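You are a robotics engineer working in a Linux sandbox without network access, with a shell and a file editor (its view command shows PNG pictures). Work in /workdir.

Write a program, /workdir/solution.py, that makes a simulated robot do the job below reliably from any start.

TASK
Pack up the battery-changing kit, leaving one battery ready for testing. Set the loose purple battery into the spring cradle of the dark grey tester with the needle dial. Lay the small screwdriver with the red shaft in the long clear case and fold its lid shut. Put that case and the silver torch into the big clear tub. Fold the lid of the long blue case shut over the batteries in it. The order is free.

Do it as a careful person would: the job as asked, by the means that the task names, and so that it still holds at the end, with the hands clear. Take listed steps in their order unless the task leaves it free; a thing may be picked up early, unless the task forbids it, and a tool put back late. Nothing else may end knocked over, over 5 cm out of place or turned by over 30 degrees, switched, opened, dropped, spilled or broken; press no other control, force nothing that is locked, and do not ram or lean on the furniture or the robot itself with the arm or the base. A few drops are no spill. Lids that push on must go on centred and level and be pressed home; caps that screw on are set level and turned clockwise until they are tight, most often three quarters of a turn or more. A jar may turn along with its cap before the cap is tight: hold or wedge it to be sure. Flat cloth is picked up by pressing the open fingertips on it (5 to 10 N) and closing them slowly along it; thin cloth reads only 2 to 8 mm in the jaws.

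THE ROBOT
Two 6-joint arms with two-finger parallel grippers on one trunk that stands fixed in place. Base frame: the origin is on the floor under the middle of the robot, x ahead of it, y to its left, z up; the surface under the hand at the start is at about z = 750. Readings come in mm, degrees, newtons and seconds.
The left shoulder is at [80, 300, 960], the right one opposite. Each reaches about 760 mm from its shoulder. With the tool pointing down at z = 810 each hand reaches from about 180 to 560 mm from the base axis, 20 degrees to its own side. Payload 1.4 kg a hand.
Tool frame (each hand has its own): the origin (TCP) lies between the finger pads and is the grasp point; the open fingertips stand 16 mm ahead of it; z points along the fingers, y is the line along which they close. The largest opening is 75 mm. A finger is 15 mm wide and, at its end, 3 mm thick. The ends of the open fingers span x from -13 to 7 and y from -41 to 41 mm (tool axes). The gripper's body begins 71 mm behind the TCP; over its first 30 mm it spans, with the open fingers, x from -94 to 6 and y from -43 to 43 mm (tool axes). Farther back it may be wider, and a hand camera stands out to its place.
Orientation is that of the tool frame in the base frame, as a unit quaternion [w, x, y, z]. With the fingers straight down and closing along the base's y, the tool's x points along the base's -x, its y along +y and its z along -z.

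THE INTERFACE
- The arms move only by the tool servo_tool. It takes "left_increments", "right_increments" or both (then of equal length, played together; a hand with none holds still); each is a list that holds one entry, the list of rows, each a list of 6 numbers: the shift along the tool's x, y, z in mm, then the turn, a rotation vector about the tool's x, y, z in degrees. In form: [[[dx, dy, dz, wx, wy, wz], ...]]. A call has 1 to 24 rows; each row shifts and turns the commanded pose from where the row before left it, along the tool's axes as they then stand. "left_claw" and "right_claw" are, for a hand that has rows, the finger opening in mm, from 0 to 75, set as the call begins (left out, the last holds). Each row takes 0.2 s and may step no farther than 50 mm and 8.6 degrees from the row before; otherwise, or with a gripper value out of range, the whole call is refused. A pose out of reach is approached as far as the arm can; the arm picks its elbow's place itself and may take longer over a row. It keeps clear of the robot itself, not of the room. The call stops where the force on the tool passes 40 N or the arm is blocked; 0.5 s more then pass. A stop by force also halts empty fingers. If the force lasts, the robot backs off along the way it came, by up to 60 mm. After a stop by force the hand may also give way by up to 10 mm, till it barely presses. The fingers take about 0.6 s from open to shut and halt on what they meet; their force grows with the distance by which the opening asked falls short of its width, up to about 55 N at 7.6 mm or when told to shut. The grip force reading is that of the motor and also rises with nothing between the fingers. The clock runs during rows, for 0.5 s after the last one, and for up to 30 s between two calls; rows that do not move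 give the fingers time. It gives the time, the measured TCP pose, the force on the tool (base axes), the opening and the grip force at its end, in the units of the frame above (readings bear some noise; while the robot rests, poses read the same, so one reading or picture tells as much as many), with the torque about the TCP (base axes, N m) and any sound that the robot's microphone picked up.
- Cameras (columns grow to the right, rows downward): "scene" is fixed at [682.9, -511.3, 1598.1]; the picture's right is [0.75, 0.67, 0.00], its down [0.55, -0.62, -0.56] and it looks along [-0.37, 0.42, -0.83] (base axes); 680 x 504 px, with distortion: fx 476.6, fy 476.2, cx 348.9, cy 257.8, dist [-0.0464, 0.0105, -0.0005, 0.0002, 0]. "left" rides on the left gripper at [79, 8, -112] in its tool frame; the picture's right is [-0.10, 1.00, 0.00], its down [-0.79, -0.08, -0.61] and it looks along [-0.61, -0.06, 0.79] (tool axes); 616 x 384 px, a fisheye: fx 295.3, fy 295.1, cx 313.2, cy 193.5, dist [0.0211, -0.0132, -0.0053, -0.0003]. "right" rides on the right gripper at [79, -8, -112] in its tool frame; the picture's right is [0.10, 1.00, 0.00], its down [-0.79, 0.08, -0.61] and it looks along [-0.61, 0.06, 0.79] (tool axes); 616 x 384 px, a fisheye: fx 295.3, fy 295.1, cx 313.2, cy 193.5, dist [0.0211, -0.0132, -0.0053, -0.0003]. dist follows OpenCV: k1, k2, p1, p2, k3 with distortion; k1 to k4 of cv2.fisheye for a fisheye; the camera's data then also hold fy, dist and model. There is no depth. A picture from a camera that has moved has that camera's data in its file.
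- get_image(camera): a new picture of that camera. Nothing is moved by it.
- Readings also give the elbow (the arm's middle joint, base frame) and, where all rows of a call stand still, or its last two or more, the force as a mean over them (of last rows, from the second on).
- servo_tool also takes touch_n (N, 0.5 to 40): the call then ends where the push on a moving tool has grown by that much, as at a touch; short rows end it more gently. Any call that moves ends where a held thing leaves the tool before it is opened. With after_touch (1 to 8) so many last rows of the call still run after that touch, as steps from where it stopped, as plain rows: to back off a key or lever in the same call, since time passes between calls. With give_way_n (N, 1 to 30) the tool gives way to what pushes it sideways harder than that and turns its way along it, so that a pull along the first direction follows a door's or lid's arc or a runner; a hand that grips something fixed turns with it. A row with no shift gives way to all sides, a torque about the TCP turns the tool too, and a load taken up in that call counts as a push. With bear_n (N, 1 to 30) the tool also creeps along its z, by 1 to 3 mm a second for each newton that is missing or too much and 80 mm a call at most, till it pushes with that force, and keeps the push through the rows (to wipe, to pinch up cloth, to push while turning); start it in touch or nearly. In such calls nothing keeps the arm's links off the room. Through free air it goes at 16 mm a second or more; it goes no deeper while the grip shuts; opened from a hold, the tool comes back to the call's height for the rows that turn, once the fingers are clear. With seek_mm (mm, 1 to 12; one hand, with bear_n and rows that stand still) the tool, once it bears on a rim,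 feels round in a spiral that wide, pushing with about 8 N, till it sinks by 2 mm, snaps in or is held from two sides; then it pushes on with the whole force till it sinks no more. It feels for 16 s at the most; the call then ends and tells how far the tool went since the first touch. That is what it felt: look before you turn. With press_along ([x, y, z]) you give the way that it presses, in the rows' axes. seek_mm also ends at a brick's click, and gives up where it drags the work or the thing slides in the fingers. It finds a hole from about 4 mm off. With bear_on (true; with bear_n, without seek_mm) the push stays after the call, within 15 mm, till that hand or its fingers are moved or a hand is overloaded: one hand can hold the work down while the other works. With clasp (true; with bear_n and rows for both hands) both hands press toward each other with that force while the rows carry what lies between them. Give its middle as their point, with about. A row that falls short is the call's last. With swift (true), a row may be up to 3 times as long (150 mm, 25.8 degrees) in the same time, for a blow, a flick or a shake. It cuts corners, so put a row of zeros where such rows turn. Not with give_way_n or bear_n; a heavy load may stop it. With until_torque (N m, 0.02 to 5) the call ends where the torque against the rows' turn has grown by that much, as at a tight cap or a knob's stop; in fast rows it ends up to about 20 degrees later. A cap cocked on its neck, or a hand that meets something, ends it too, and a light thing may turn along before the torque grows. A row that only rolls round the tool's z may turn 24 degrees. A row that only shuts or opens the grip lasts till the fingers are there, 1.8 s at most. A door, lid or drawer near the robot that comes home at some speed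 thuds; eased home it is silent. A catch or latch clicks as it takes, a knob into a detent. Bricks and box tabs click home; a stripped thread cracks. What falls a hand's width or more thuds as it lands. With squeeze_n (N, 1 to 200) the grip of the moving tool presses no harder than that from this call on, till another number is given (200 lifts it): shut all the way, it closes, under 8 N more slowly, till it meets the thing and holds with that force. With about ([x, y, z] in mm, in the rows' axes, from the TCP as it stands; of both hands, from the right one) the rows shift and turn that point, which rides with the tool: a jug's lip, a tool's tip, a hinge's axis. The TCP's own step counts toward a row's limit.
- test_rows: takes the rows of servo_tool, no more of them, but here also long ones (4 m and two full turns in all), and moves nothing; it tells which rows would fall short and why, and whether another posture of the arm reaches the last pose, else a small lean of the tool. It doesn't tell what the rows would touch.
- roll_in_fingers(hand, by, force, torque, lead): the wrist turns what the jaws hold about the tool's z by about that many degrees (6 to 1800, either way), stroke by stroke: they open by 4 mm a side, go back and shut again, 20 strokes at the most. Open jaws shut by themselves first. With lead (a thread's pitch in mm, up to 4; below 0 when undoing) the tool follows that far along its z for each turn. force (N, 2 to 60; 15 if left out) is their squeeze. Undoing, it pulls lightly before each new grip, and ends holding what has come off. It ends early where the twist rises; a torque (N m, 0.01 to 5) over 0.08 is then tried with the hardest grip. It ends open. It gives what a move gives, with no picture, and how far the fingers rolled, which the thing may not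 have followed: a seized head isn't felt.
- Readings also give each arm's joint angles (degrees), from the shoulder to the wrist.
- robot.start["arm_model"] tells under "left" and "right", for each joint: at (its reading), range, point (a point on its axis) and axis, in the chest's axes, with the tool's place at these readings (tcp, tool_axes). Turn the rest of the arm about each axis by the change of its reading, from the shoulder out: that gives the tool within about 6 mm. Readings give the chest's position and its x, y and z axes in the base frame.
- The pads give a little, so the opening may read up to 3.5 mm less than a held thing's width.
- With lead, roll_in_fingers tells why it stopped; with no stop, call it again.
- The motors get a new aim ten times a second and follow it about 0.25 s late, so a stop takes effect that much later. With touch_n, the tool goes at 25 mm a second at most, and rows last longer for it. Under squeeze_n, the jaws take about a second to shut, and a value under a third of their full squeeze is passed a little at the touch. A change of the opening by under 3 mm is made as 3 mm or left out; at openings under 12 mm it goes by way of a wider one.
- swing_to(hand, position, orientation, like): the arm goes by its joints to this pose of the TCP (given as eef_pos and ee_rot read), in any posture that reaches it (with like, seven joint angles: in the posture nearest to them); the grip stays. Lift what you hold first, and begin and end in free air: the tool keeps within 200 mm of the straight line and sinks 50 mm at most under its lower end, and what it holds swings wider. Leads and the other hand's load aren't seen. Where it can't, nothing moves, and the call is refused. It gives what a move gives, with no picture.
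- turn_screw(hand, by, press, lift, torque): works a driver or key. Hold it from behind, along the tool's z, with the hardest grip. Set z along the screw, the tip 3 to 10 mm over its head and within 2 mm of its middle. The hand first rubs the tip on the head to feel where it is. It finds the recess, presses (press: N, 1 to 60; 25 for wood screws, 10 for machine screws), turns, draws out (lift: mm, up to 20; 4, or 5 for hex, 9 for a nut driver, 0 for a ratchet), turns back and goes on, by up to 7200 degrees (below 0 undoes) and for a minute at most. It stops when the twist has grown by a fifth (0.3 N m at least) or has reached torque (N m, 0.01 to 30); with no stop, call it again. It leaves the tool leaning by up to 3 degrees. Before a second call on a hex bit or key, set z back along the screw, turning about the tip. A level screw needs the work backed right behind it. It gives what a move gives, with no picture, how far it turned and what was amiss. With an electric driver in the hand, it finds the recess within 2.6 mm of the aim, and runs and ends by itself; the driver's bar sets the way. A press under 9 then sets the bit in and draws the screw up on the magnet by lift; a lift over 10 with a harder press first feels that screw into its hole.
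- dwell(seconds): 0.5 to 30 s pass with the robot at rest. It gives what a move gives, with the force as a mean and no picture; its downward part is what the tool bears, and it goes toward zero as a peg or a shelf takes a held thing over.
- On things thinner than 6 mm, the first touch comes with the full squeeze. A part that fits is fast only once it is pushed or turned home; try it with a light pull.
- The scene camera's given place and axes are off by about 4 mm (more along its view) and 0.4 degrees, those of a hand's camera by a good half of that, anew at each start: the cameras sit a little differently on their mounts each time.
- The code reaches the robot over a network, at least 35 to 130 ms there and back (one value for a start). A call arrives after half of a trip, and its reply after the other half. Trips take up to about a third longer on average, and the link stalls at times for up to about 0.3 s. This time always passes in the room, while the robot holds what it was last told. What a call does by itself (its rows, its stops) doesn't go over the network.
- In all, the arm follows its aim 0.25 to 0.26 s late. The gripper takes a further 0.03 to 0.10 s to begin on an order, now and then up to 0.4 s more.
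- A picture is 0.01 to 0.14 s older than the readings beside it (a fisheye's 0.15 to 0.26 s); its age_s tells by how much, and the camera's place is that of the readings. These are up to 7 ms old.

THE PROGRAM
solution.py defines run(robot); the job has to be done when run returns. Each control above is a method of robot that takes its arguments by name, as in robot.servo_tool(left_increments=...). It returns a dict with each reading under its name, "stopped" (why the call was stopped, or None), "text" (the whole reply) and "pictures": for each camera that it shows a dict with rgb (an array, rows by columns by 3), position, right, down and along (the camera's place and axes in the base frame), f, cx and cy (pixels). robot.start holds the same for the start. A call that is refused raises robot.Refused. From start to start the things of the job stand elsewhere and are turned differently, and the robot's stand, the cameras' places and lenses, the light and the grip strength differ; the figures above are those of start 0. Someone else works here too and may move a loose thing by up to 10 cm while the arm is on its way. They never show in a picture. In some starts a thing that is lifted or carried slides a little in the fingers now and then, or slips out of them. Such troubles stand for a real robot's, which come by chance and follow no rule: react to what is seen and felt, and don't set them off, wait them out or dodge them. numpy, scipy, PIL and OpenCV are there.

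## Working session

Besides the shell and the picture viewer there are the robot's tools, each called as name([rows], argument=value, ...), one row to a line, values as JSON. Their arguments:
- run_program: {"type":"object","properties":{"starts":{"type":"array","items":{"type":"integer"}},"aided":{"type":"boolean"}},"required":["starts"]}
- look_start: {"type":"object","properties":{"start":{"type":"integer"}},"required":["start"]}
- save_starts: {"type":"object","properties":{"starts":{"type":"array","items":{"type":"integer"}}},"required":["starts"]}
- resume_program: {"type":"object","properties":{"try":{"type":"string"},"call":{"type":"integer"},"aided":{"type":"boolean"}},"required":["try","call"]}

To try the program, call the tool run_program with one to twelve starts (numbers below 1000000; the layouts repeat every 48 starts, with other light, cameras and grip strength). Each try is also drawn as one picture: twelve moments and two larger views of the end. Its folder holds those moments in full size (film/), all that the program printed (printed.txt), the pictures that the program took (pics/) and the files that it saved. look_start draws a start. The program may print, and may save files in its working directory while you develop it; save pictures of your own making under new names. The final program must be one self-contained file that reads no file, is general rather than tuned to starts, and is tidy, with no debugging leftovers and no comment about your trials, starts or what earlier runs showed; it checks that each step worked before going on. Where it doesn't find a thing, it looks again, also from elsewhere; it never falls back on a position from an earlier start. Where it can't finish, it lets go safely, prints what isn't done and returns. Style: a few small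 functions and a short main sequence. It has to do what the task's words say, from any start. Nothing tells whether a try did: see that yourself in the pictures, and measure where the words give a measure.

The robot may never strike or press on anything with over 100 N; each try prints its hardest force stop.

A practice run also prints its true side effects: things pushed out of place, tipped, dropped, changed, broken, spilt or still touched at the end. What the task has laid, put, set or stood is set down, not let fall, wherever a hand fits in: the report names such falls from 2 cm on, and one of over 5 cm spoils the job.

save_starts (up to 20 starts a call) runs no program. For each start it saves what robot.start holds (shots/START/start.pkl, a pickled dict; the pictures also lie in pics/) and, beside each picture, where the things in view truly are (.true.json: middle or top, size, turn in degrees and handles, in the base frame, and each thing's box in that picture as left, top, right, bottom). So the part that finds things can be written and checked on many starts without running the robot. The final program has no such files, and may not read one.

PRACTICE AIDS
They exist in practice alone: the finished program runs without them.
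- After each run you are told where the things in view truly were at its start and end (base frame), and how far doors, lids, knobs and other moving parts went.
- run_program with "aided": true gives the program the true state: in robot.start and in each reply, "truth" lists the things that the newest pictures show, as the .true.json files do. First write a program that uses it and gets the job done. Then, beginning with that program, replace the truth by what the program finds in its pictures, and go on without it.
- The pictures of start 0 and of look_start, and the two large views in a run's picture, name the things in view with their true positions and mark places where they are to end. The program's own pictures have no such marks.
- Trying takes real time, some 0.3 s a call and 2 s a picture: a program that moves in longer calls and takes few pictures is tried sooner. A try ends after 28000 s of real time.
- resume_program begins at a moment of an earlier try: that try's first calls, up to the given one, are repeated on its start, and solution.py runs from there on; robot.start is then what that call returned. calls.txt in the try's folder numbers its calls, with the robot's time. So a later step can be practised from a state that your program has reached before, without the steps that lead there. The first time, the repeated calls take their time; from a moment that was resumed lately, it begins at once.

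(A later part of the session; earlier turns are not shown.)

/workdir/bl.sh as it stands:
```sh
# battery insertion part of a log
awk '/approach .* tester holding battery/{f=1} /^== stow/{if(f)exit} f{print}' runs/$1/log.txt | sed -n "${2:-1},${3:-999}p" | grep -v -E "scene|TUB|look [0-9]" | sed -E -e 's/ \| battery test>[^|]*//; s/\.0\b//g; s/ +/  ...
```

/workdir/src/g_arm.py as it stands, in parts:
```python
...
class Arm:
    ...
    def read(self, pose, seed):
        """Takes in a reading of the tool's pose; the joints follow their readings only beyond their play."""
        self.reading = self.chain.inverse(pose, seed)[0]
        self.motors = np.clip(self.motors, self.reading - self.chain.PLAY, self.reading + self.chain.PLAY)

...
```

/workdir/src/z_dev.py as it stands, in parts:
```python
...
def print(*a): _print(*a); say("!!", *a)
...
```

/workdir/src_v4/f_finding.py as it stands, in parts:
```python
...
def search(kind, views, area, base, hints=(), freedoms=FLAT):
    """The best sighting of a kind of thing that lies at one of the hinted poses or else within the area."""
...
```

run_program(starts=[4,5,9,17,22,23], aided=true)

```text
start 4: the program ran to its end; ended at 482 s after 290 calls; force stops 0; side effects: none; picture: runs/018_start4/film.png
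truly, at the start (base frame, mm): doubtful battery middle [709.0, 162.0, 757.0], turned 178.0 degrees; tester cradle top [654.0, -13.0, 760.0], turned -90.0 degrees; small screwdriver middle [401.0, -96.0, 757.0], turned 129.0 degrees; clear case top [431.0, 119.0, 754.0], turned -68.0 degrees; clear case lid middle [471.0, 135.0, 804.0], turned to 95.0 degrees (shut 0.0, open 95.0); clear case middle [431.0, 119.0, 759.0], turned -68.0 degrees; clear plastic tub middle [642.0, -234.0, 808.0], turned 0.0 degrees; torch middle [410.0, -276.0, 772.0], turned 98.0 degrees; blue case lid middle [533.0, -500.0, 808.0], turned to 90.0 degrees (shut 0.0, open 95.0); new battery middle [470.0, -434.0, 761.0], turned -88.0 degrees; new battery middle [486.0, -436.0, 761.0], turned -91.0 degrees; new battery middle [503.0, -442.0, 761.0], turned 94.0 degrees; blue case middle [490.0, -500.0, 760.0], turned -90.0 degrees; remote control middle [662.0, 540.0, 763.0], turned -86.0 degrees; notebook middle [680.0, -530.0, 756.0], turned -6.0 degrees; plush bee middle [767.0, 417.0, 778.0]
truly, at the end (base frame, mm): doubtful battery middle [664.0, -15.0, 771.0], turned -97.0 degrees; tester cradle top [663.0, -14.0, 760.0], turned -100.0 degrees; small screwdriver middle [426.0, 111.0, 761.0], turned 112.0 degrees; clear case top [429.0, 118.0, 754.0], turned -68.0 degrees; clear case lid middle [429.0, 118.0, 774.0], turned to -0.0 degrees (shut 0.0, open 95.0); clear case middle [429.0, 118.0, 759.0], turned -68.0 degrees; clear plastic tub middle [725.0, -287.0, 808.0], turned 1.0 degrees; torch middle [410.0, -276.0, 772.0], turned 98.0 degrees; blue case lid middle [489.0, -500.0, 775.0], turned to -0.0 degrees (shut 0.0, open 95.0); blue case middle [490.0, -500.0, 760.0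], turned -90.0 degrees; new battery middle [470.0, -434.0, 761.0], turned -88.0 degrees; new battery middle [486.0, -436.0, 761.0], turned -91.0 degrees; new battery middle [503.0, -442.0, 761.0], turned 94.0 degrees
truly, parts that move: clear case lid turns from 0 (shut) to 95 (open) degrees: 95 at the start, -0 to 95.1 on the way, -0 at the end; blue case lid turns from 0 (shut) to 95 (open) degrees: 90 at the start, -0 to 90 on the way, -0 at the end; forward button slides from 0 (shut) to 2 (open) mm: -0 at the start, -0 to -0 on the way, -0 at the end; test button slides from 0 (shut) to 3 (open) mm: -0 at the start, -0 to -0 on the way, -0 at the end; reverse button slides from 0 (shut) to 2 (open) mm: -0 at the start, -0 to -0 on the way, -0 at the end; tester cradle spring slides from 0 (shut) to 6 (open) mm: -0 at the start, -0 to 3.2 on the way, 1.9 at the end; tester needle turns from -50 (shut) to 50 (open) degrees: -50 at the start, -50 to -50 on the way, -50 at the end; pink case lid turns from 0 (shut) to 95 (open) degrees: -0 at the start, -0 to -0 on the way, -0 at the end
stow_screwdriver: the tub has been moved
load_battery: the battery does not sit in the cradle
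load_battery: the jaws missed the battery
load_battery: the jaws missed the battery
load_battery: the tester has been moved
stow_case: neither hand reaches into the tub
stow_case: neither hand reaches into the tub
stow_case: neither hand reaches into the tub
stow_case: neither hand reaches into the tub
stow_torch: neither hand can take the torch to its place
stow_torch: neither hand can take the torch to its place
stow_torch: neither hand can take the torch to its place
stow_torch: neither hand can take the torch to its place
load_battery: the jaws missed the battery
load_battery: the battery slipped out of the fingers
load_battery: the battery is nowhere to be seen
load_battery: the battery is nowhere to be seen
stow_case: neither hand reaches into the tub
stow_case: neither hand reaches into the tub
stow_case: neither hand reaches into the tub
stow_case: neither hand reaches into the tub
stow_torch: neither hand can take the torch to its place
stow_torch: neither hand can take the torch to its place
stow_torch: neither hand can take the torch to its place
stow_torch: neither hand can take the torch to its place
Not done: set the battery into the tester
Not done: put the clear case into the tub
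Not done: put the torch into the tub

start 5: the program ran to its end; ended at 572 s after 408 calls; force stops 0; side effects: none; picture: runs/018_start5/film.png
truly, at the start (base frame, mm): doubtful battery middle [556.0, 414.0, 757.0], turned 77.0 degrees; tester cradle top [654.0, 301.0, 760.0], turned -90.0 degrees; small screwdriver middle [340.0, 357.0, 757.0], turned 75.0 degrees; clear case top [492.0, 329.0, 754.0], turned -175.0 degrees; clear case lid middle [496.0, 286.0, 804.0], turned to 95.0 degrees (shut 0.0, open 95.0); clear case middle [492.0, 329.0, 759.0], turned -175.0 degrees; clear plastic tub middle [612.0, 75.0, 808.0], turned 86.0 degrees; torch middle [329.0, 44.0, 772.0], turned 72.0 degrees; blue case lid middle [533.0, -186.0, 808.0], turned to 90.0 degrees (shut 0.0, open 95.0); blue case middle [490.0, -186.0, 760.0], turned -90.0 degrees; new battery middle [470.0, -120.0, 761.0], turned -88.0 degrees; new battery middle [486.0, -122.0, 761.0], turned -91.0 degrees; new battery middle [503.0, -128.0, 761.0], turned 94.0 degrees; notebook middle [680.0, -430.0, 756.0], turned -6.0 degrees
truly, at the end (base frame, mm): doubtful battery middle [670.0, 314.0, 767.0], turned -89.0 degrees; tester cradle top [668.0, 314.0, 760.0], turned -89.0 degrees; small screwdriver middle [611.0, 75.0, 771.0], turned 85.0 degrees; clear case top [636.0, 77.0, 775.0], turned -95.0 degrees; clear case lid middle [626.0, 77.0, 793.0], turned to -0.0 degrees (shut 0.0, open 95.0); clear case middle [633.0, 77.0, 780.0], turned -95.0 degrees; clear plastic tub middle [609.0, 79.0, 808.0], turned 86.0 degrees; torch middle [566.0, 88.0, 776.0], turned 81.0 degrees; blue case lid middle [489.0, -186.0, 775.0], turned to -0.0 degrees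 (shut 0.0, open 95.0); yellow duster middle [573.0, -692.0, 751.0], its own corners [[463.0, -599.0, 751.0], [478.0, -796.0, 752.0], [676.0, -781.0, 752.0], [661.0, -585.0, 752.0]], 100% lying open
truly, parts that move: clear case lid turns from 0 (shut) to 95 (open) degrees: 95 at the start, -0 to 95 on the way, -0 at the end; blue case lid turns from 0 (shut) to 95 (open) degrees: 90 at the start, -0 to 90 on the way, -0 at the end; tester cradle spring slides from 0 (shut) to 6 (open) mm: -0 at the start, -0 to 3.3 on the way, 2.8 at the end; test button slides from 0 (shut) to 3 (open) mm: -0 at the start, -0 to 0.3 on the way, -0 at the end; reverse button slides from 0 (shut) to 2 (open) mm: -0 at the start, -0 to -0 on the way, -0 at the end; forward button slides from 0 (shut) to 2 (open) mm: -0 at the start, -0 to -0 on the way, -0 at the end; tester needle turns from -50 (shut) to 50 (open) degrees: -50 at the start, -50 to -50 on the way, -50 at the end; pink case lid turns from 0 (shut) to 95 (open) degrees: -0 at the start, -0 to -0 on the way, -0 at the end
load_battery: the battery does not sit in the cradle
load_battery: the battery does not sit in the cradle
load_battery: the battery does not sit in the cradle

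start 9: the program ran to its end; ended at 370 s after 241 calls; force stops 0; side effects: none; picture: runs/018_start9/film.png
truly, at the start (base frame, mm): doubtful battery middle [515.0, 384.0, 757.0], turned 61.0 degrees; tester cradle top [554.0, 292.0, 760.0], turned -90.0 degrees; small screwdriver middle [240.0, 350.0, 757.0], turned 68.0 degrees; clear case top [368.0, 351.0, 754.0], turned 79.0 degrees; clear case lid middle [326.0, 360.0, 804.0], turned to 95.0 degrees (shut 0.0, open 95.0); clear case middle [368.0, 351.0, 759.0], turned 79.0 degrees; clear plastic tub middle [516.0, 71.0, 808.0], turned 176.0 degrees; torch middle [212.0, 110.0, 772.0], turned -89.0 degrees; blue case lid middle [433.0, -195.0, 808.0], turned to 90.0 degrees (shut 0.0, open 95.0); blue case middle [390.0, -195.0, 760.0], turned -90.0 degrees; new battery middle [403.0, -137.0, 761.0], turned 94.0 degrees; new battery middle [386.0, -131.0, 761.0], turned -91.0 degrees; new battery middle [370.0, -129.0, 761.0], turned -88.0 degrees; notebook middle [580.0, -430.0, 756.0], turned -6.0 degrees; remote control middle [562.0, 640.0, 763.0], turned -86.0 degrees; yellow duster middle [473.0, -692.0, 751.0], its own corners [[363.0, -599.0, 751.0], [378.0, -796.0, 752.0], [576.0, -781.0, 752.0], [561.0, -585.0, 752.0]], 100% lying open
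truly, at the end (base frame, mm): doubtful battery middle [558.0, 280.0, 767.0], turned -87.0 degrees; tester cradle top [558.0, 280.0, 760.0], turned -86.0 degrees; small screwdriver middle [519.0, 68.0, 765.0], turned 87.0 degrees; clear case top [525.0, 69.0, 758.0], turned -93.0 degrees; clear case lid middle [524.0, 69.0, 778.0], turned to -0.0 degrees (shut 0.0, open 95.0); clear case middle [525.0, 69.0, 763.0], turned -93.0 degrees; clear plastic tub middle [513.0, 70.0, 808.0], turned 177.0 degrees; torch middle [447.0, 74.0, 776.0], turned 90.0 degrees; blue case lid middle [389.0, -195.0, 775.0], turned to -0.0 degrees (shut 0.0, open 95.0); yellow duster middle [473.0, -692.0, 751.0], its own corners [[363.0, -599.0, 751.0], [378.0, -796.0, 752.0], [576.0, -781.0, 752.0], [561.0, -585.0, 752.0]], 100% lying open
truly, parts that move: clear case lid turns from 0 (shut) to 95 (open) degrees: 95 at the start, -0 to 95 on the way, -0 at the end; blue case lid turns from 0 (shut) to 95 (open) degrees: 90 at the start, -0 to 90 on the way, -0 at the end; tester cradle spring slides from 0 (shut) to 6 (open) mm: -0 at the start, -0 to 3.5 on the way, 2.8 at the end; test button slides from 0 (shut) to 3 (open) mm: -0 at the start, -0 to -0 on the way, -0 at the end; reverse button slides from 0 (shut) to 2 (open) mm: -0 at the start, -0 to -0 on the way, -0 at the end; tester needle turns from -50 (shut) to 50 (open) degrees: -50 at the start, -50 to -50 on the way, -50 at the end; pink case lid turns from 0 (shut) to 95 (open) degrees: -0 at the start, -0 to -0 on the way, -0 at the end
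load_battery: the battery does not sit in the cradle

start 17: the program ran to its end; ended at 674 s after 420 calls; force stops 0; side effects: tester tipped; tester on the floor; doubtful cell on the floor; tester was pushed out of place; picture: runs/018_start17/film.png
truly, at the start (base frame, mm): doubtful battery middle [554.0, 182.0, 757.0], turned 18.0 degrees; tester cradle top [604.0, 68.0, 760.0], turned -90.0 degrees; small screwdriver middle [297.0, 208.0, 757.0], turned 97.0 degrees; clear case top [457.0, 89.0, 754.0], turned -170.0 degrees; clear case lid middle [465.0, 47.0, 804.0], turned to 95.0 degrees (shut 0.0, open 95.0); clear case middle [457.0, 89.0, 759.0], turned -170.0 degrees; clear plastic tub middle [480.0, -149.0, 808.0], turned -90.0 degrees; torch middle [275.0, -297.0, 772.0], turned 78.0 degrees; blue case lid middle [483.0, -419.0, 808.0], turned to 90.0 degrees (shut 0.0, open 95.0); new battery middle [420.0, -353.0, 761.0], turned -88.0 degrees; new battery middle [436.0, -355.0, 761.0], turned -91.0 degrees; new battery middle [453.0, -361.0, 761.0], turned 94.0 degrees; blue case middle [440.0, -419.0, 760.0], turned -90.0 degrees; notebook middle [630.0, -480.0, 756.0], turned -6.0 degrees; test button middle [628.0, 71.0, 773.0], slid to -0.0 (shut 0.0, open 3.0); battery tester middle [640.0, 71.0, 764.0], turned -90.0 degrees
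truly, at the end (base frame, mm): small screwdriver middle [478.0, -165.0, 768.0], turned -6.0 degrees; clear case top [478.0, -174.0, 763.0], turned 174.0 degrees; clear case lid middle [479.0, -170.0, 783.0], turned to -0.0 degrees (shut 0.0, open 95.0); clear case middle [478.0, -173.0, 768.0], turned 174.0 degrees; clear plastic tub middle [479.0, -150.0, 808.0], turned -90.0 degrees; torch middle [475.0, -92.0, 776.0], turned 0.0 degrees; blue case lid middle [439.0, -419.0, 775.0], turned to -0.0 degrees (shut 0.0, open 95.0); blue case middle [440.0, -419.0, 760.0], turned -90.0 degrees; new battery middle [420.0, -353.0, 761.0], turned -88.0 degrees; new battery middle [436.0, -355.0, 761.0], turned -91.0 degrees; new battery middle [453.0, -361.0, 761.0], turned 94.0 degrees; yellow duster middle [523.0, -742.0, 751.0], its own corners [[413.0, -649.0, 751.0], [428.0, -846.0, 752.0], [626.0, -831.0, 752.0], [611.0, -635.0, 752.0]], 100% lying open
truly, parts that move: clear case lid turns from 0 (shut) to 95 (open) degrees: 95 at the start, -0 to 95 on the way, -0 at the end; blue case lid turns from 0 (shut) to 95 (open) degrees: 90 at the start, -0 to 90 on the way, -0 at the end; test button slides from 0 (shut) to 3 (open) mm: -0 at the start, -0 to -0 on the way, -0 at the end; reverse button slides from 0 (shut) to 2 (open) mm: -0 at the start, -0 to -0 on the way, -0 at the end; forward button slides from 0 (shut) to 2 (open) mm: -0 at the start, -0 to -0 on the way, -0 at the end; tester cradle spring slides from 0 (shut) to 6 (open) mm: -0 at the start, -0 to 3.3 on the way, 2.9 at the end; tester needle turns from -50 (shut) to 50 (open) degrees: -50 at the start, -50 to -48.2 on the way, -48.8 at the end; pink case lid turns from 0 (shut) to 95 (open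) degrees: -0 at the start, -0 to -0 on the way, -0 at the end
load_battery: the battery is not to be seen in the tester
load_battery: the tester is nowhere to be seen
load_battery: the tester is nowhere to be seen
load_battery: the tester is nowhere to be seen
stow_case: the tub has been moved
stow_torch: the tub has been moved
load_battery: the tester is nowhere to be seen
load_battery: the tester is nowhere to be seen
load_battery: the tester is nowhere to be seen
load_battery: the tester is nowhere to be seen
Not done: set the battery into the tester

start 22: the program ran to its end; ended at 327 s after 220 calls; force stops 0; side effects: tester key was pressed out of turn; picture: runs/018_start22/film.png
truly, at the start (base frame, mm): doubtful battery middle [523.0, 213.0, 757.0], turned 121.0 degrees; tester cradle top [604.0, 17.0, 760.0], turned -90.0 degrees; small screwdriver middle [298.0, 64.0, 757.0], turned -87.0 degrees; clear case top [406.0, 51.0, 754.0], turned 112.0 degrees; clear case lid middle [366.0, 35.0, 804.0], turned to 95.0 degrees (shut 0.0, open 95.0); clear case middle [406.0, 51.0, 759.0], turned 112.0 degrees; clear plastic tub middle [510.0, -213.0, 808.0], turned 90.0 degrees; torch middle [322.0, -212.0, 772.0], turned -96.0 degrees; blue case lid middle [483.0, -470.0, 808.0], turned to 90.0 degrees (shut 0.0, open 95.0); new battery middle [420.0, -404.0, 761.0], turned -88.0 degrees; new battery middle [436.0, -406.0, 761.0], turned -91.0 degrees; new battery middle [453.0, -412.0, 761.0], turned 94.0 degrees; blue case middle [440.0, -470.0, 760.0], turned -90.0 degrees; notebook middle [630.0, -480.0, 756.0], turned -6.0 degrees; plush bee middle [717.0, 467.0, 778.0]; test button middle [628.0, 20.0, 773.0], slid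 to -0.0 (shut 0.0, open 3.0)
truly, at the end (base frame, mm): doubtful battery middle [595.0, 16.0, 767.0], turned -92.0 degrees; tester cradle top [594.0, 16.0, 760.0], turned -92.0 degrees; small screwdriver middle [507.0, -232.0, 769.0], turned 1.0 degrees; clear case top [510.0, -237.0, 763.0], turned -179.0 degrees; clear case lid middle [510.0, -233.0, 783.0], turned to -0.0 degrees (shut 0.0, open 95.0); clear case middle [510.0, -236.0, 768.0], turned -179.0 degrees; clear plastic tub middle [510.0, -213.0, 808.0], turned 91.0 degrees; torch middle [509.0, -161.0, 775.0], turned -175.0 degrees; blue case lid middle [439.0, -470.0, 775.0], turned to -0.0 degrees (shut 0.0, open 95.0); blue case middle [440.0, -470.0, 760.0], turned -90.0 degrees; new battery middle [420.0, -404.0, 761.0], turned -88.0 degrees; new battery middle [436.0, -406.0, 761.0], turned -91.0 degrees; new battery middle [453.0, -412.0, 761.0], turned 94.0 degrees; yellow duster middle [523.0, -742.0, 751.0], its own corners [[413.0, -649.0, 751.0], [428.0, -846.0, 752.0], [626.0, -831.0, 752.0], [611.0, -635.0, 752.0]], 100% lying open
truly, parts that move: clear case lid turns from 0 (shut) to 95 (open) degrees: 95 at the start, -0 to 95 on the way, -0 at the end; blue case lid turns from 0 (shut) to 95 (open) degrees: 90 at the start, -0 to 90 on the way, -0 at the end; test button slides from 0 (shut) to 3 (open) mm: -0 at the start, -0 to 3 on the way, -0 at the end; reverse button slides from 0 (shut) to 2 (open) mm: -0 at the start, -0 to -0 on the way, -0 at the end; forward button slides from 0 (shut) to 2 (open) mm: -0 at the start, -0 to -0 on the way, -0 at the end; tester cradle spring slides from 0 (shut) to 6 (open) mm: -0 at the start, -0 to 3.2 on the way, 2.8 at the end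; tester needle turns from -50 (shut) to 50 (open) degrees: -50 at the start, -50 to -25.7 on the way, -50 at the end; pink case lid turns from 0 (shut) to 95 (open) degrees: -0 at the start, -0 to -0 on the way, -0 at the end
stow_torch: the tub has been moved

start 23: the program ran to its end; ended at 304 s after 208 calls; force stops 0; side effects: tester key was pressed out of turn; picture: runs/018_start23/film.png
truly, at the start (base frame, mm): doubtful battery middle [658.0, 276.0, 757.0], turned -110.0 degrees; tester cradle top [627.0, 147.0, 760.0], turned -90.0 degrees; small screwdriver middle [318.0, 162.0, 757.0], turned -75.0 degrees; clear case top [463.0, 194.0, 754.0], turned -47.0 degrees; clear case lid middle [494.0, 223.0, 804.0], turned to 95.0 degrees (shut 0.0, open 95.0); clear case middle [463.0, 194.0, 759.0], turned -47.0 degrees; clear plastic tub middle [503.0, -70.0, 808.0], turned -90.0 degrees; torch middle [315.0, -89.0, 772.0], turned -89.0 degrees; blue case lid middle [506.0, -340.0, 808.0], turned to 90.0 degrees (shut 0.0, open 95.0); new battery middle [443.0, -274.0, 761.0], turned -88.0 degrees; new battery middle [459.0, -276.0, 761.0], turned -91.0 degrees; new battery middle [476.0, -282.0, 761.0], turned 94.0 degrees; blue case middle [463.0, -340.0, 760.0], turned -90.0 degrees; tester cradle spring middle [627.0, 172.0, 767.0], slid to -0.0 (shut 0.0, open 6.0); test button middle [651.0, 150.0, 773.0], slid to -0.0 (shut 0.0, open 3.0); battery tester middle [663.0, 150.0, 764.0], turned -90.0 degrees
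truly, at the end (base frame, mm): doubtful battery middle [617.0, 141.0, 767.0], turned -89.0 degrees; tester cradle top [615.0, 141.0, 760.0], turned -89.0 degrees; small screwdriver middle [507.0, -63.0, 770.0], turned -92.0 degrees; clear case top [531.0, -73.0, 775.0], turned -92.0 degrees; clear case lid middle [521.0, -73.0, 793.0], turned to -0.0 degrees (shut 0.0, open 95.0); clear case middle [529.0, -73.0, 780.0], turned -92.0 degrees; clear plastic tub middle [505.0, -72.0, 808.0], turned -90.0 degrees; torch middle [457.0, -69.0, 775.0], turned -93.0 degrees; blue case lid middle [462.0, -340.0, 775.0], turned to -0.0 degrees (shut 0.0, open 95.0); blue case middle [463.0, -340.0, 760.0], turned -90.0 degrees; new battery middle [443.0, -274.0, 761.0], turned -88.0 degrees; new battery middle [459.0, -276.0, 761.0], turned -91.0 degrees
truly, parts that move: clear case lid turns from 0 (shut) to 95 (open) degrees: 95 at the start, -0 to 95.1 on the way, -0 at the end; blue case lid turns from 0 (shut) to 95 (open) degrees: 90 at the start, -0 to 90 on the way, -0 at the end; tester cradle spring slides from 0 (shut) to 6 (open) mm: -0 at the start, -0 to 3 on the way, 2.8 at the end; test button slides from 0 (shut) to 3 (open) mm: -0 at the start, -0 to 3 on the way, -0 at the end; reverse button slides from 0 (shut) to 2 (open) mm: -0 at the start, -0 to -0 on the way, -0 at the end; forward button slides from 0 (shut) to 2 (open) mm: -0 at the start, -0 to -0 on the way, -0 at the end; tester needle turns from -50 (shut) to 50 (open) degrees: -50 at the start, -50 to -25.7 on the way, -50 at the end; pink case lid turns from 0 (shut) to 95 (open) degrees: -0 at the start, -0 to -0 on the way, -0 at the end
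```

```bash
cd /workdir; for s in 22 23; do echo "=== $s"; bash bl.sh 018_start$s | grep -v -E "settled|search" | cut -c1-200; done
```

```text
=== 22
 approach left tester holding battery cost 6.3 goal (598.2 27.8 786.8) x [25.8 96.6 2.4] z [63.1 -15 -76.1]
 #106 (504.3 217.9 907.2) F [7.7 -0.6 0.3] gap 12.9 31.8 B>504,228,897,100/22 | inhand [1.5 0.4 -0.7]
 #107 (560.7 66.6 908.4) F [-5.9 4.1 -1.5] gap 12.9 31.5 B>571,62,901,-70/24 | inhand [-0.5 3 -1 ]
 #108 (577.5 32.9 911.7) F [-3.4 3 0.5] gap 12.9 32.1 B>585,25,903,-90/34 | inhand [1 1.6 -0.4]
 #111 (577.6 33 811.5) F [-0.6 0 1.4] gap 12.9 31.5 B>585,25,803,-90/35 | inhand [1.1 1.6 -0.2]
 #113 (576 33.4 809) F [1.9 -2 -0.6] gap 12.9 32.3 B>583,25,799,-91/34 | inhand [1.8 0.6 -1 ]
 #114 (576.4 35.4 809.1) F [0.2 -0.4 -1.4] gap 12.9 32.1 B>583,27,799,-91/34 | inhand [1.9 0.3 -0.7]
 #115 (577.6 34.7 811.1) F [3 -2.7 -3.8] gap 12.9 32 B>584,27,801,-91/35 | inhand [1.2 -0.2 -0.8]
 #116 (595.6 29.8 792.4) F [-5.5 3.6 1.7] gap 12.9 31.8 B>603,21,783,-91/34 | inhand [2 1.3 -0.8]
 #117 (597.5 30.2 793.6) F [-5.3 1.7 0.7] gap 12.9 31.9 inhand [1.6 0.4 -0.4]
 #118 (596.8 30.8 785.5) F [-1.8 1.7 1 ] gap 12.9 31.9 B>604,23,776,-91/35 | inhand [1.2 0.9 -0.8]
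 #119 (597.5 28.1 786.7) F [3.8 -2.2 -1.6] gap 12.9 32.3 B>604,19,777,-91/34 | inhand [2.4 0.5 -0.3]
 #120 (597 22.9 785.4) F [-4.5 4.2 1.1] gap 12.9 31.3 B>604,15,776,-91/34 | inhand [1.1 0.7 -0.7]
 PLATE at [24.5 0.1 19.5] TRUE [1 -0 9] yaw -2 span 34
 #122 (593.3 16.5 775.5) F [2.8 -1.3 4.7] gap 12.9 31.7 B>603,8,771,-91/20 | T>603,8,-88 | spr>3.2| inhand [-0.8 4.3 -1 ]
 #123 (594.8 16.8 777.5) F [2.4 -1.5 1.2] gap 12.9 31.6 
 #124 (596.1 16.4 779.6) F [0.9 0 -0.3] gap 19 0 
 LET GO TRUE [0 0 4] yaw -2 span 20
 #125 (578.1 33.7 906.6) F [4.5 -2.4 -2.9] gap 19 0.1 B>595,13,771,-92/20 | T>594,13,-90 | spr>2.9
 #126 (448 83.2 913.5) F [4.9 -4 -0.2] gap 74.9 0.1 
 #127 (446.3 91.8 911.5) F [3.3 -2.9 -0.1] gap 74.9 0 
 #129 (559.7 32 906.7) F [-6.9 4 -2.4] gap 74.9 0.2 
 OFF [-0.6 2.3 3 ] [-0.7 0 5.8] TRUE [0 1 4] yaw -2 span 20
 approach left tester holding None cost 4.4 goal (596.7 16.3 786.9) x [-0.4 -100 -0 ] z [32.6 -0.1 -94.6]
 #131 (559.4 31.1 904.4) F [-7.7 3.8 -1.5] gap 74.9 0.1 
 #134 (560.5 30.7 904.1) F [0.8 -0.1 0.8] gap 9.5 0 
 #135 (585.2 15.3 816.1) F [-6.8 4.9 0 ] gap 9.5 0 
 #137 (592.6 11.2 800.7) F [-12.4 6 1 ] gap 9.5 0 
 #138 (594.7 11.4 799.9) F [-7.4 4.6 0.8] gap 9.5 0.2 
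 #139 (599 12.9 793.1) F [-13.9 6.5 1.8] gap 9.5 0.1 
 #140 (598.1 17.8 782.6) F [-9.2 3.3 7.2] gap 9.5 0 heard: click | B>589,16,767,-91/17 | T>589,16,-92 | test button>3| tester needl>-25.7
 pressed [1.3 0 -7.9] [0.5 5.9 -4.3 1.5 -0.1 -0.3]
 #141 (600.7 15.5 786.1) F [2 -2.7 0.5] gap 9.5 0.6 B>591,15,767,-91/17 | test button>2.6
 #142 (560.9 30.8 906.2) F [6.6 -3.9 1.1] gap 9.5 0.1 test button>-0 | tester needl>-50
 #143 (459.4 85.4 908.9) F [3.4 -1 0.5] gap 74.9 0.1 
 #145 (576.1 24.3 907.9) F [-6.1 3.5 -1 ] gap 74.9 0.1 
 OFF [-0.5 1 0.9] [-0.5 0.9 2 ] TRUE [-0 1 0] yaw 1 span 17
 approach left tester holding None cost 4.6 goal (586.4 17.3 786.5) x [-6.2 -98.2 18 ] z [32 -19.1 -92.8]
 #147 (577.7 23 907.6) F [-3.8 1.6 -0.1] gap 74.9 0.1 
 #150 (576.7 22.6 906.9) F [-5.9 2.7 -0.6] gap 8 0.1 
 #151 (576.5 22.8 815) F [-0.1 1.3 1.7] gap 8 0.1 
 #153 (585.2 15.5 798.5) F [-9.5 4.3 1 ] gap 8 0.1 
 #154 (587.5 14.4 799.4) F [0.8 0.8 -0.3] gap 8 0.1 
 #155 (579.9 16.2 791.5) F [4.9 -2 -0.9] gap 8 0.1 
 #156 (583.8 13.6 798) F [-3.7 1.1 -1.1] gap 8 0 
 #157 (585 16.4 799.1) F [12.3 -6.6 -2.5] gap 8 0 
 #158 (587.5 15.6 789.4) F [-6.8 2.5 1.7] gap 8 0.1 
 #159 (590.2 21.1 785.5) F [-2.7 -1.3 8.2] gap 8 0.1 B>594,17,767,-92/16 | T>593,17,-92
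 pressed [1.3 -0 -7.9] [3.2 5.6 -1 2 -1.1 0.2]
 #160 (591.7 19.3 788.5) F [1.9 -1.1 0.3] gap 8 0.1 
 #161 (575.6 24 903.6) F [10.5 -4.7 -1.2] gap 8 0 
 #162 (432.5 94.3 907.5) F [3 -1.4 0.2] gap 74.9 0.2 
 #164 (545.5 28.9 904.8) F [-5.3 3.2 -0.9] gap 74.9 0 
 OFF [-0.2 1.3 0.8] [-0.2 1.6 1 ] TRUE [-0 1 0] yaw 0 span 16
== state stow_case at call 165
=== 23
 approach left tester holding battery cost 3.5 goal (617.4 162.4 792.7) x [11.9 99.2 -4.7] z [30.2 -8.2 -95 ]
 #83 (639.1 310.5 908.9) F [-7.7 -3 -3 ] gap 12.9 27 B>648,292,895,-109/15 | inhand [4.6 5.5 -6 ]
 #84 (576.2 172.4 912.6) F [1.3 0.1 -0.6] gap 12.9 27.1 B>586,160,894,-91/32 | inhand [7.4 5.1 -3.1]
 #87 (605.5 165.2 823.7) F [-7.4 0.9 -0.8] gap 12.9 26.8 B>617,154,806,-91/32 | inhand [6 6.6 -3.1]
 #89 (616.4 163.7 799.7) F [-8.2 1.5 1 ] gap 12.9 27.1 B>627,151,782,-91/32 | inhand [7.3 5.8 -2.6]
 #90 (616.8 162.8 792.8) F [-1.1 0.6 2.2] gap 12.9 27.4 B>628,150,776,-91/31 | inhand [7 6.7 -2 ]
 #91 (616.6 157.4 791.3) F [-7.1 4.2 1.9] gap 12.9 26.7 B>628,146,774,-90/32 | inhand [6 6.6 -2.8]
 #93 (617.4 154.5 791.7) F [-7.2 3.4 0.3] gap 12.9 27 B>628,143,774,-90/32 | T>628,143,-88| inhand [6.3 5.7 -2.8]
 PLATE at [23.8 -0.4 19.4] TRUE [0 0 7] yaw -2 span 32
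 #95 (614.8 150.6 780.3) F [6.5 -1.2 4.2] gap 12.9 27.2 B>628,136,767,-88/18 | T>627,136,-87 | spr>3| inhand [4.9 8 -3.5]
 #96 (615.5 151.6 782) F [-5.3 0.4 0.3] gap 12.9 27.2 
 #97 (615.9 151.6 782.3) F [-3.2 0.3 0.4] gap 14.8 0.1 
 #98 (615.9 151.6 782.3) F [-1.7 1.3 -0.6] gap 14.8 0.1 
 LET GO TRUE [0.1 2 0 ] yaw -1 span 17
 #99 (578.1 173.1 917) F [0.1 -0.1 -2.7] gap 14.4 0.1 B>616,140,768,-89/16 | T>615,140,-89
 #100 (479.8 181.1 906.5) F [3 -1 -0.1] gap 74.9 0.1 
 #101 (479.3 184.4 907) F [6.6 -1.2 0 ] gap 74.9 0.1 
 #103 (605.1 148.1 907.8) F [-8.5 2.1 -0.8] gap 74.9 0 
 OFF [-0.6 1.1 1.9] [-0.6 1.5 2.2] TRUE [0 1 1] yaw 0 span 16
 approach left tester holding None cost 4.4 goal (615.3 148.7 786.9) x [2.2 -100 -0 ] z [32.5 0.7 -94.6]
 #105 (604 148.2 907.5) F [-6.2 1.1 -0.8] gap 74.9 0 
 #108 (604.2 148.4 906.8) F [-3.5 1.7 -0.7] gap 9.8 0.1 
 #109 (604 148.2 818.3) F [0.3 -0.6 1.7] gap 9.8 0.1 
 #111 (611.4 148.1 797.4) F [-6.5 1.6 1.2] gap 9.8 0.1 
 #112 (614.4 147.7 798.6) F [-5.8 1.7 0.1] gap 9.8 0.1 
 #113 (615.8 147.3 789.9) F [-11.4 2.6 1.6] gap 9.4 0 
 #114 (617.6 150.6 783.9) F [-1.8 -0.7 7.5] gap 9.4 0.1 heard: click | test button>3 | tester needl>-25.7
 pressed [1.3 0 -7.9] [1.2 3 -2.9 1.2 -0.5 -0.2]
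 #115 (619.9 149.6 788.6) F [4.6 -1.1 0.6] gap 9.8 0 test button>1.7
 #116 (605.3 148.6 907.8) F [-0.4 -0.9 -2.5] gap 9.8 0 test button>-0 | tester needl>-50
 #117 (446 188.2 908) F [4.2 -1.7 0.3] gap 74.9 0.1 
 #119 (571.9 152.2 908.1) F [-6.8 1.8 -1.3] gap 74.9 0.1 
 OFF [-0.3 1.4 1 ] [-0.3 1.2 1.9] TRUE [0 2 0] yaw 0 span 18
 approach left tester holding None cost 3.4 goal (605 144.4 787.7) x [3.3 -99.9 -0 ] z [17.4 0.6 -98.5]
 #121 (570.2 151.8 908.3) F [1.9 -0.7 1.3] gap 74.9 0 
 #124 (569.5 151.5 907.2) F [-6.1 0.4 -1.7] gap 8.2 0.1 
 #125 (599.3 144.2 820.2) F [-8.1 1.9 0 ] gap 8.2 0.1 
 #127 (604.2 142 799.9) F [-9.2 3.4 -0.4] gap 8.2 0 
 #128 (607.6 141.3 790.9) F [-2.9 0.9 0.8] gap 8.2 0 
 #129 (606.9 145 784.7) F [-5.9 1.4 7 ] gap 8.2 1 
 pressed [0.7 0 -8 ] [0.6 2.6 -3 1.3 -0.1 -0.3]
 #130 (608.4 143.6 788.1) F [-5.3 1.4 0 ] gap 8.2 0.2 
 #131 (570.2 151.5 905) F [5.6 -2.3 -0.2] gap 8.2 0.1 
 #132 (446.4 188.5 909.8) F [4.5 -0.9 0.1] gap 74.9 0 
 #134 (572.7 151 907.8) F [-6.8 1.7 -1.5] gap 74.9 0 
 OFF [-0.7 0.6 2.6] [-0.8 2.4 0.2] TRUE [0 2 0] yaw 0 span 18
 approach left tester holding None cost 3.4 goal (606.1 144 787.7) x [3.1 -100 -0 ] z [17.4 0.5 -98.5]
 #136 (570.5 151.9 906.8) F [-7.2 1.9 -1.5] gap 74.9 0 
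 #139 (571.1 151.6 905.7) F [-3.4 0.2 -0.3] gap 8.2 0 
 #140 (603.2 143.7 822.1) F [-7.9 3.1 0 ] gap 8.2 0.1 
 #142 (603.3 142.2 820.7) F [11 -2.3 0.5] gap 8.2 0.2 
 #143 (594.8 143.8 814) F [-7.2 1 -0.4] gap 8.2 0 
 #144 (602.7 142.9 823.6) F [8.8 -1.8 -0.8] gap 8.2 0 
 #145 (601.2 143.8 818.5) F [8.1 -2.8 1.4] gap 8.2 0 
 #146 (606.2 147 798.9) F [-10.2 2.1 -0.3] gap 8.2 0 
 #147 (608.7 147.6 791.4) F [-4.3 -0.2 0.5] gap 8.2 0 
 #148 (608.1 150.5 784.6) F [4.4 -0.9 8.7] gap 8.2 0.9 
 pressed [0.7 0 -8 ] [0.7 2.9 -3.1 1.1 -0 -0.4]
 #149 (608.3 149.8 789.1) F [-9.4 3.1 -0.8] gap 8.2 0 
 #150 (570.6 151.8 903.5) F [-8.3 1.6 -4.4] gap 8.2 0 
 #151 (446.8 188.2 910.5) F [3.8 -1.3 0.8] gap 74.9 0.1 
 #153 (572.6 151.6 907.3) F [-7.7 2.1 -2.1] gap 74.9 0 
 OFF [-0.6 1.9 0.5] [-0.6 1.6 1.6] TRUE [0 2 0] yaw 0 span 18
== state stow_case at call 154
```

```bash
cd /workdir && for s in 17 9; do echo "=== $s"; bash bl.sh 018_start$s | grep -v -E "settled|search|gap 7[45]" | awk '/PLATE/{c=9} /approach|OFF|!!|LET/{print; next} /B>.*T>|spr>/{print; if(c>0)c--; next} c>0{print; c--}' | cut -c1-170 | head -48; done
```

```text
=== 17
 approach left tester holding battery cost 5.9 goal (606.1 83.4 790.2) x [25.1 95 -18.5] z [38.2 -27.3 -88.3]
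 PLATE at [24 0.1 16.2] TRUE [-1 1 7] yaw 0 span 33
 #98 (603.3 77.9 776.7) F [3.3 -0.8 2.9] gap 13 30.4 B>604,64,768,-90/20 | T>602,64,-89 | spr>3.3| inhand [1.4 -2.9 2 ]
 #99 (604.9 78.5 777.4) F [1.9 -0.3 0.3] gap 13 31.1 
 #100 (606.4 78.1 778.6) F [2.8 -1 -0.3] gap 14.9 0 T>604,63,761,-88
 #101 (606.4 78.1 778.5) F [0.8 -0.3 1.1] gap 14.9 0 
 LET GO TRUE [0 1 2] yaw -2 span 19
 #102 (590.2 94.9 906.3) F [6.5 -2.1 0.6] gap 14.9 0 B>588,84,892,-90/32 | T>587,86,885,-88
 #103 (449.9 131.5 904.6) F [2.7 -1.8 -2.2] gap 16.1 0 B>450,132,888,69/39 | T>455,128,884,70 | spr>3| tester needl>-48.4
 #104 (448.6 137.5 904.8) F [-1.6 -0.4 -0.5] gap 16.1 0.1 B>448,138,888,79/41 | T>453,134,884,80
 #106 (563 84.6 904.3) F [-9.5 4.2 -3.9] gap 16.1 0 B>562,86,887,80/41 | T>567,82,883,80
!! load_battery: the battery is not to be seen in the tester
 #108 (458.4 158.5 945.6) F [6.4 -3.4 -0.3] gap 16.1 0 B>458,153,929,-31/34 | T>454,153,922,-31| tester needl>-49.7
 #110 (499.3 319.9 942.5) F [6.7 -0.6 -0.1] gap 16.1 0.1 B>499,312,927,-57/33 | T>497,314,920,-57| tester needl>-50
 #113 (231.9 31.6 962.5) F [2.3 -2.3 -0.3] gap 16.1 0 B>225,24,945,-26/45 | T>220,21,941,-26| tester needl>-48.5
 #116 (327.5 382.3 950.4) F [2.2 0.2 -0.8] gap 16.1 0.1 B>323,377,932,24/43 | T>321,372,927,24
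 #119 (257.8 275.2 967) F [-1.9 0.4 -1.4] gap 16.1 0.1 B>251,269,949,-6/44 | T>246,267,944,-6
!! load_battery: the tester is nowhere to be seen
!! load_battery: the tester is nowhere to be seen
!! load_battery: the tester is nowhere to be seen
=== 9
 approach left tester holding battery cost 8.6 goal (549.5 299.8 791.2) x [6.7 99.5 -7.4] z [16 -8.4 -98.3]
 PLATE at [25 -0.6 18 ] TRUE [0 -1 9] yaw 0 span 30
 #96 (548.4 294.4 782.7) F [-4.9 -0.2 6 ] gap 13 27.4 B>553,288,771,-90/24 | T>553,288,-88 | tub>516,67,808,176/116 | spr>3.5| inhand [-1.4 2.6 -0.4]
 #97 (549.1 294.4 783.4) F [-0.1 0.4 1.4] gap 13 27.3 
 #98 (548 294.7 781.5) F [2.7 1 -1 ] gap 18.9 0.2 B>553,289,771,-74/23 | T>557,288,-89 | spr>-0
 LET GO TRUE [-1.1 -4 4 ] yaw 15 span 23
 #99 (542.5 302 912.9) F [-2 0.7 -1.7] gap 18.9 0.1 
 OFF [-1 -10.5 7.3] [-3.2 2.5 0.6] TRUE [-1.1 -4 3 ] yaw 16 span 23
!! load_battery: the battery does not sit in the cradle
 approach left battery holding None cost 7.8 goal (548.9 294.9 784.2) x [28 -95.8 5.8] z [2.8 -5.2 -99.8]
 #108 (515.5 296.7 905.2) F [1.3 0.6 -0.2] gap 25.7 0 
 #109 (546.2 295.7 814.8) F [-6.4 0.1 -0.3] gap 25.7 0 
 #111 (550.1 293.3 785.3) F [0.3 1.2 2.7] gap 25.7 0.1 
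 #112 (549.3 291.5 785.4) F [0.7 0.2 1.9] gap 25.7 0 
 approach left None holding battery cost 0.4 goal (490.6 288.2 768) x [17.1 -96.8 18.4] z [3.2 -18.1 -98.3]
 approach left battery holding None cost 0 goal (486.4 291 767.6) x [-14.9 83.5 -53 ] z [9.3 -52.2 -84.8]
 approach left tester holding battery cost 6.8 goal (549.7 299.8 788.1) x [28.8 94.5 -15.4] z [49.1 -28.4 -82.4]
 #148 (549.9 292 787) F [-3.5 0.5 1 ] gap 13 26.5 B>558,285,776,-89/34 | T>557,285,-87| inhand [-1.3 1.7 -2.6]
 PLATE at [24.3 1 18.7] TRUE [0.1 1 9 ] yaw -2 span 34
 #150 (544.9 290.4 776.9) F [-2.5 -0.1 8.7] gap 13 26.4 B>554,280,771,-88/21 | T>554,280,-86 | spr>3.2| inhand [-0.6 3.9 -0.9]
 #151 (546.2 290.6 778.3) F [-0.2 -0.6 1.5] gap 13 26.7 
 #152 (549.5 289.8 782.9) F [0.2 0.5 -0.2] gap 18.9 0 B>559,280,771,-88/20 | T>559,280,-86
 LET GO TRUE [-0 -0 4] yaw -2 span 20
 #153 (530.6 308.7 910.1) F [-1 0.6 -3.7] gap 18.9 0 spr>2.9
 OFF [-0.7 1.5 4.5] [-0.7 0.2 4.4] TRUE [-0 -0 4] yaw -1 span 20
 approach left tester holding None cost 3.3 goal (550.8 284 787.7) x [2.5 -100 -0 ] z [17.4 0.4 -98.5]
 #162 (544.4 282.4 903.3) F [-4.5 0 -1.1] gap 8.7 0.2 
 #163 (543.2 283.3 817.6) F [-0.6 0 1.5] gap 8.7 0.2 
 #165 (542.5 283.8 816) F [-3.9 0.2 0.3] gap 8.7 0 
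 #166 (542.5 284.3 815.8) F [-0.6 0.2 0.1] gap 8.7 0.1 
 OFF [-0.2 0.3 1 ] [-0.2 0.3 0.5] TRUE [-0 -0 0] yaw -1 span 20
```

```bash
cd /workdir && for s in 5 4; do echo "=== $s"; bash bl.sh 018_start$s | grep -v -E "settled|search|gap 7[45]" | awk '/PLATE/{c=4} /approach left (tester holding bat|battery)|OFF|!!|LET/{print; next} /test button/{print; next} c>0{print; c--}' | cut -c1-170 | head -52; done
```

```text
=== 5
 approach left tester holding battery cost 5.4 goal (644.6 310.5 789.6) x [22.3 97.5 -0.6] z [53.1 -12.7 -83.8]
 PLATE at [24.7 0.5 18.1] TRUE [0 1 8] yaw -1 span 34
 #98 (642.8 301 776.7) F [-1.4 -0.4 5.2] gap 12.9 31.3 B>655,296,768,-88/22 | T>654,296,-88 | spr>3.3| inhand [-5.1 5.1 -2.8]
 #99 (644.1 301 778.2) F [-3.5 -0.3 0.3] gap 12.9 31.3 
 #100 (646.7 301.6 781.6) F [-2.2 -0.3 0.4] gap 18.9 0 B>658,295,768,-88/20 | T>656,295,-88
 LET GO TRUE [0.1 2 1 ] yaw 0 span 20
 OFF [-0.5 1.2 0.3] [-0.6 0.4 2.3] TRUE [0 0 0] yaw 0 span 19
 #115 (645.4 304.8 785.4) F [-2.4 -0.2 8.7] gap 7.8 0.1 B>637,306,767,-89/19 | T>637,306,-89 | test button>0.3
 #116 (646.8 303.4 788.1) F [-3.7 -1.6 0.1] gap 8.1 0.2 test button>-0
 OFF [-0.1 0.7 1 ] [-0.1 0.7 2 ] TRUE [0 1 0] yaw 0 span 19
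 OFF [-0.1 1.3 0.5] [-0.2 1.1 2.3] TRUE [0 1 0] yaw 0 span 18
 OFF [-0.3 1.8 0.7] [-0.3 1.5 2.4] TRUE [0 2 0] yaw 0 span 18
!! load_battery: the battery does not sit in the cradle
 OFF [-0.4 1.9 0.3] [-0.4 1.5 2.4] TRUE [0 2 0] yaw 0 span 18
 OFF [-0.4 1.7 0.7] [-0.4 1.6 2.2] TRUE [0 2 0] yaw 0 span 17
 OFF [-0.4 1.6 0.6] [-0.5 1.7 2 ] TRUE [0 1 0] yaw 0 span 17
 OFF [-0.2 1.7 0.8] [-0.3 1.3 2.6] TRUE [0 1 0] yaw 0 span 17
!! load_battery: the battery does not sit in the cradle
 OFF [-0.3 1.9 0.3] [-0.3 1.4 2.3] TRUE [0 1 0] yaw 0 span 16
 OFF [-0.2 1.4 1.1] [-0.2 1.6 2 ] TRUE [0 1 0] yaw 0 span 16
 OFF [-0.8 1.8 0.3] [-0.8 1.4 2.2] TRUE [0 2 0] yaw 0 span 16
 OFF [-0.2 1.6 0.7] [-0.3 1.5 1.9] TRUE [0 2 0] yaw 0 span 16
!! load_battery: the battery does not sit in the cradle
 OFF [-0.8 2 0.1] [-0.8 1.5 2 ] TRUE [0 1 0] yaw 0 span 16
 OFF [-0.1 1.7 0.6] [-0.2 1.2 2.7] TRUE [0 2 0] yaw 0 span 16
 OFF [-0.2 1.5 0.9] [-0.2 1.9 1.3] TRUE [0 2 0] yaw 0 span 16
=== 4
 approach left tester holding battery cost 7.1 goal (650 -5.9 786.3) x [36.6 92.5 -10.8] z [57.7 -31.6 -75.3]
 PLATE at [26.2 1.5 21.5] TRUE [1 1 12] yaw -1 span 30
 #133 (643.6 -15.6 776.1) F [5.4 -2.4 3.8] gap 13 26.8 B>652,-21,772,-92/17 | T>652,-21,-89 | spr>3.2| inhand [-1 3.5 0.7]
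 #134 (645.1 -16.3 778.2) F [2.8 -2.4 -1.6] gap 13 27 
 #135 (646.8 -16.2 780.2) F [1.8 -1.4 -0.9] gap 19.1 0.1 
 LET GO TRUE [-0 -1 5] yaw -3 span 17
 OFF [0.3 3.2 0.8] [-0.4 2.4 9.1] TRUE [0.9 2 5 ] yaw 1 span 24
!! load_battery: the battery does not sit in the cradle
 approach left battery holding None cost 8.4 goal (639.5 1.5 803.7) x [-30.7 -74.5 59.3] z [39.2 -66.6 -63.4]
!! load_battery: the jaws missed the battery
 approach left battery holding None cost 16.9 goal (638.6 0.2 784.8) x [19.9 85.7 -47.5] z [45.5 -51 -73 ]
!! load_battery: the jaws missed the battery
 approach left battery holding None cost 21.9 goal (654.2 -1.3 784.4) x [26.1 76 -59.5] z [42.2 -64.4 -63.8]
!! load_battery: the tester has been moved
```

```bash
cd /workdir && cat > t52.py <<'E'
import re,sys,glob,numpy as np
np.set_printoptions(precision=1,suppress=True)
# hand-derived tilt of the battery through the rock
for f in sorted(glob.glob('runs/%s*/log.txt'%sys.argv[1])):
    L=open(f).read().splitlines()
    for i,l in enumerate(L):
        if 'approach left tester holding battery' in l or 'approach right tester holding battery' in l:
            x,z=[np.array(v.split(),float) for v in re.findall(r'\[(.*?)\]',l)]; x/=100; z/=100; y=np.cross(z,x)
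            R=np.c_[x,y,z]; b=np.array([0,-np.cos(np.radians(18)),-np.sin(np.radians(18))]); bz=R.T@b
        if 'PLATE at' in l:
            rows=[m for m in L[i-3:i+5] if m.startswith('  #')]
            out=[]
            for m in rows:
                zz=np.array(re.search(r' z \[(.*?)\]',m)[1].split(),float)/100
                # rotation about base x
                d=np.degrees(np.arctan2(zz[1],-zz[2])-np.arctan2(z[1],-z[2]))
                out.append('%.1f/r%.0f'%(18-d,np.degrees(np.arcsin(zz[0]))))
            print(f[5:-8],out,[m for m in L[i:i+8] if 'LET GO' in m][0][10:])
E
python3 t52.py 018
```

```text
018_start17 ['18.1/r22', '35.2/r21', '35.3/r22', '35.5/r22', '35.5/r22'] TRUE [0. 1. 2.] yaw -2 span 19
018_start22 ['18.6/r39', '36.2/r38', '36.1/r38', '36.5/r39'] TRUE [0. 0. 4.] yaw -2 span 20
018_start23 ['17.8/r17', '35.1/r18', '35.1/r18', '35.1/r18', '35.1/r18'] TRUE [0.1 2.  0. ] yaw -1 span 17
018_start4 ['18.5/r35', '37.1/r34', '37.8/r34', '37.8/r35'] TRUE [-0. -1.  5.] yaw -3 span 17
018_start5 ['18.3/r32', '34.9/r32', '35.0/r32', '35.0/r33'] TRUE [0.1 2.  1. ] yaw 0 span 20
018_start9 ['17.9/r9', '34.4/r9', '34.4/r9', '34.3/r9'] TRUE [-1.1 -4.   4. ] yaw 15 span 23
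018_start9 ['18.2/r29', '34.4/r30', '34.5/r30', '35.1/r31'] TRUE [-0. -0.  4.] yaw -2 span 20
```

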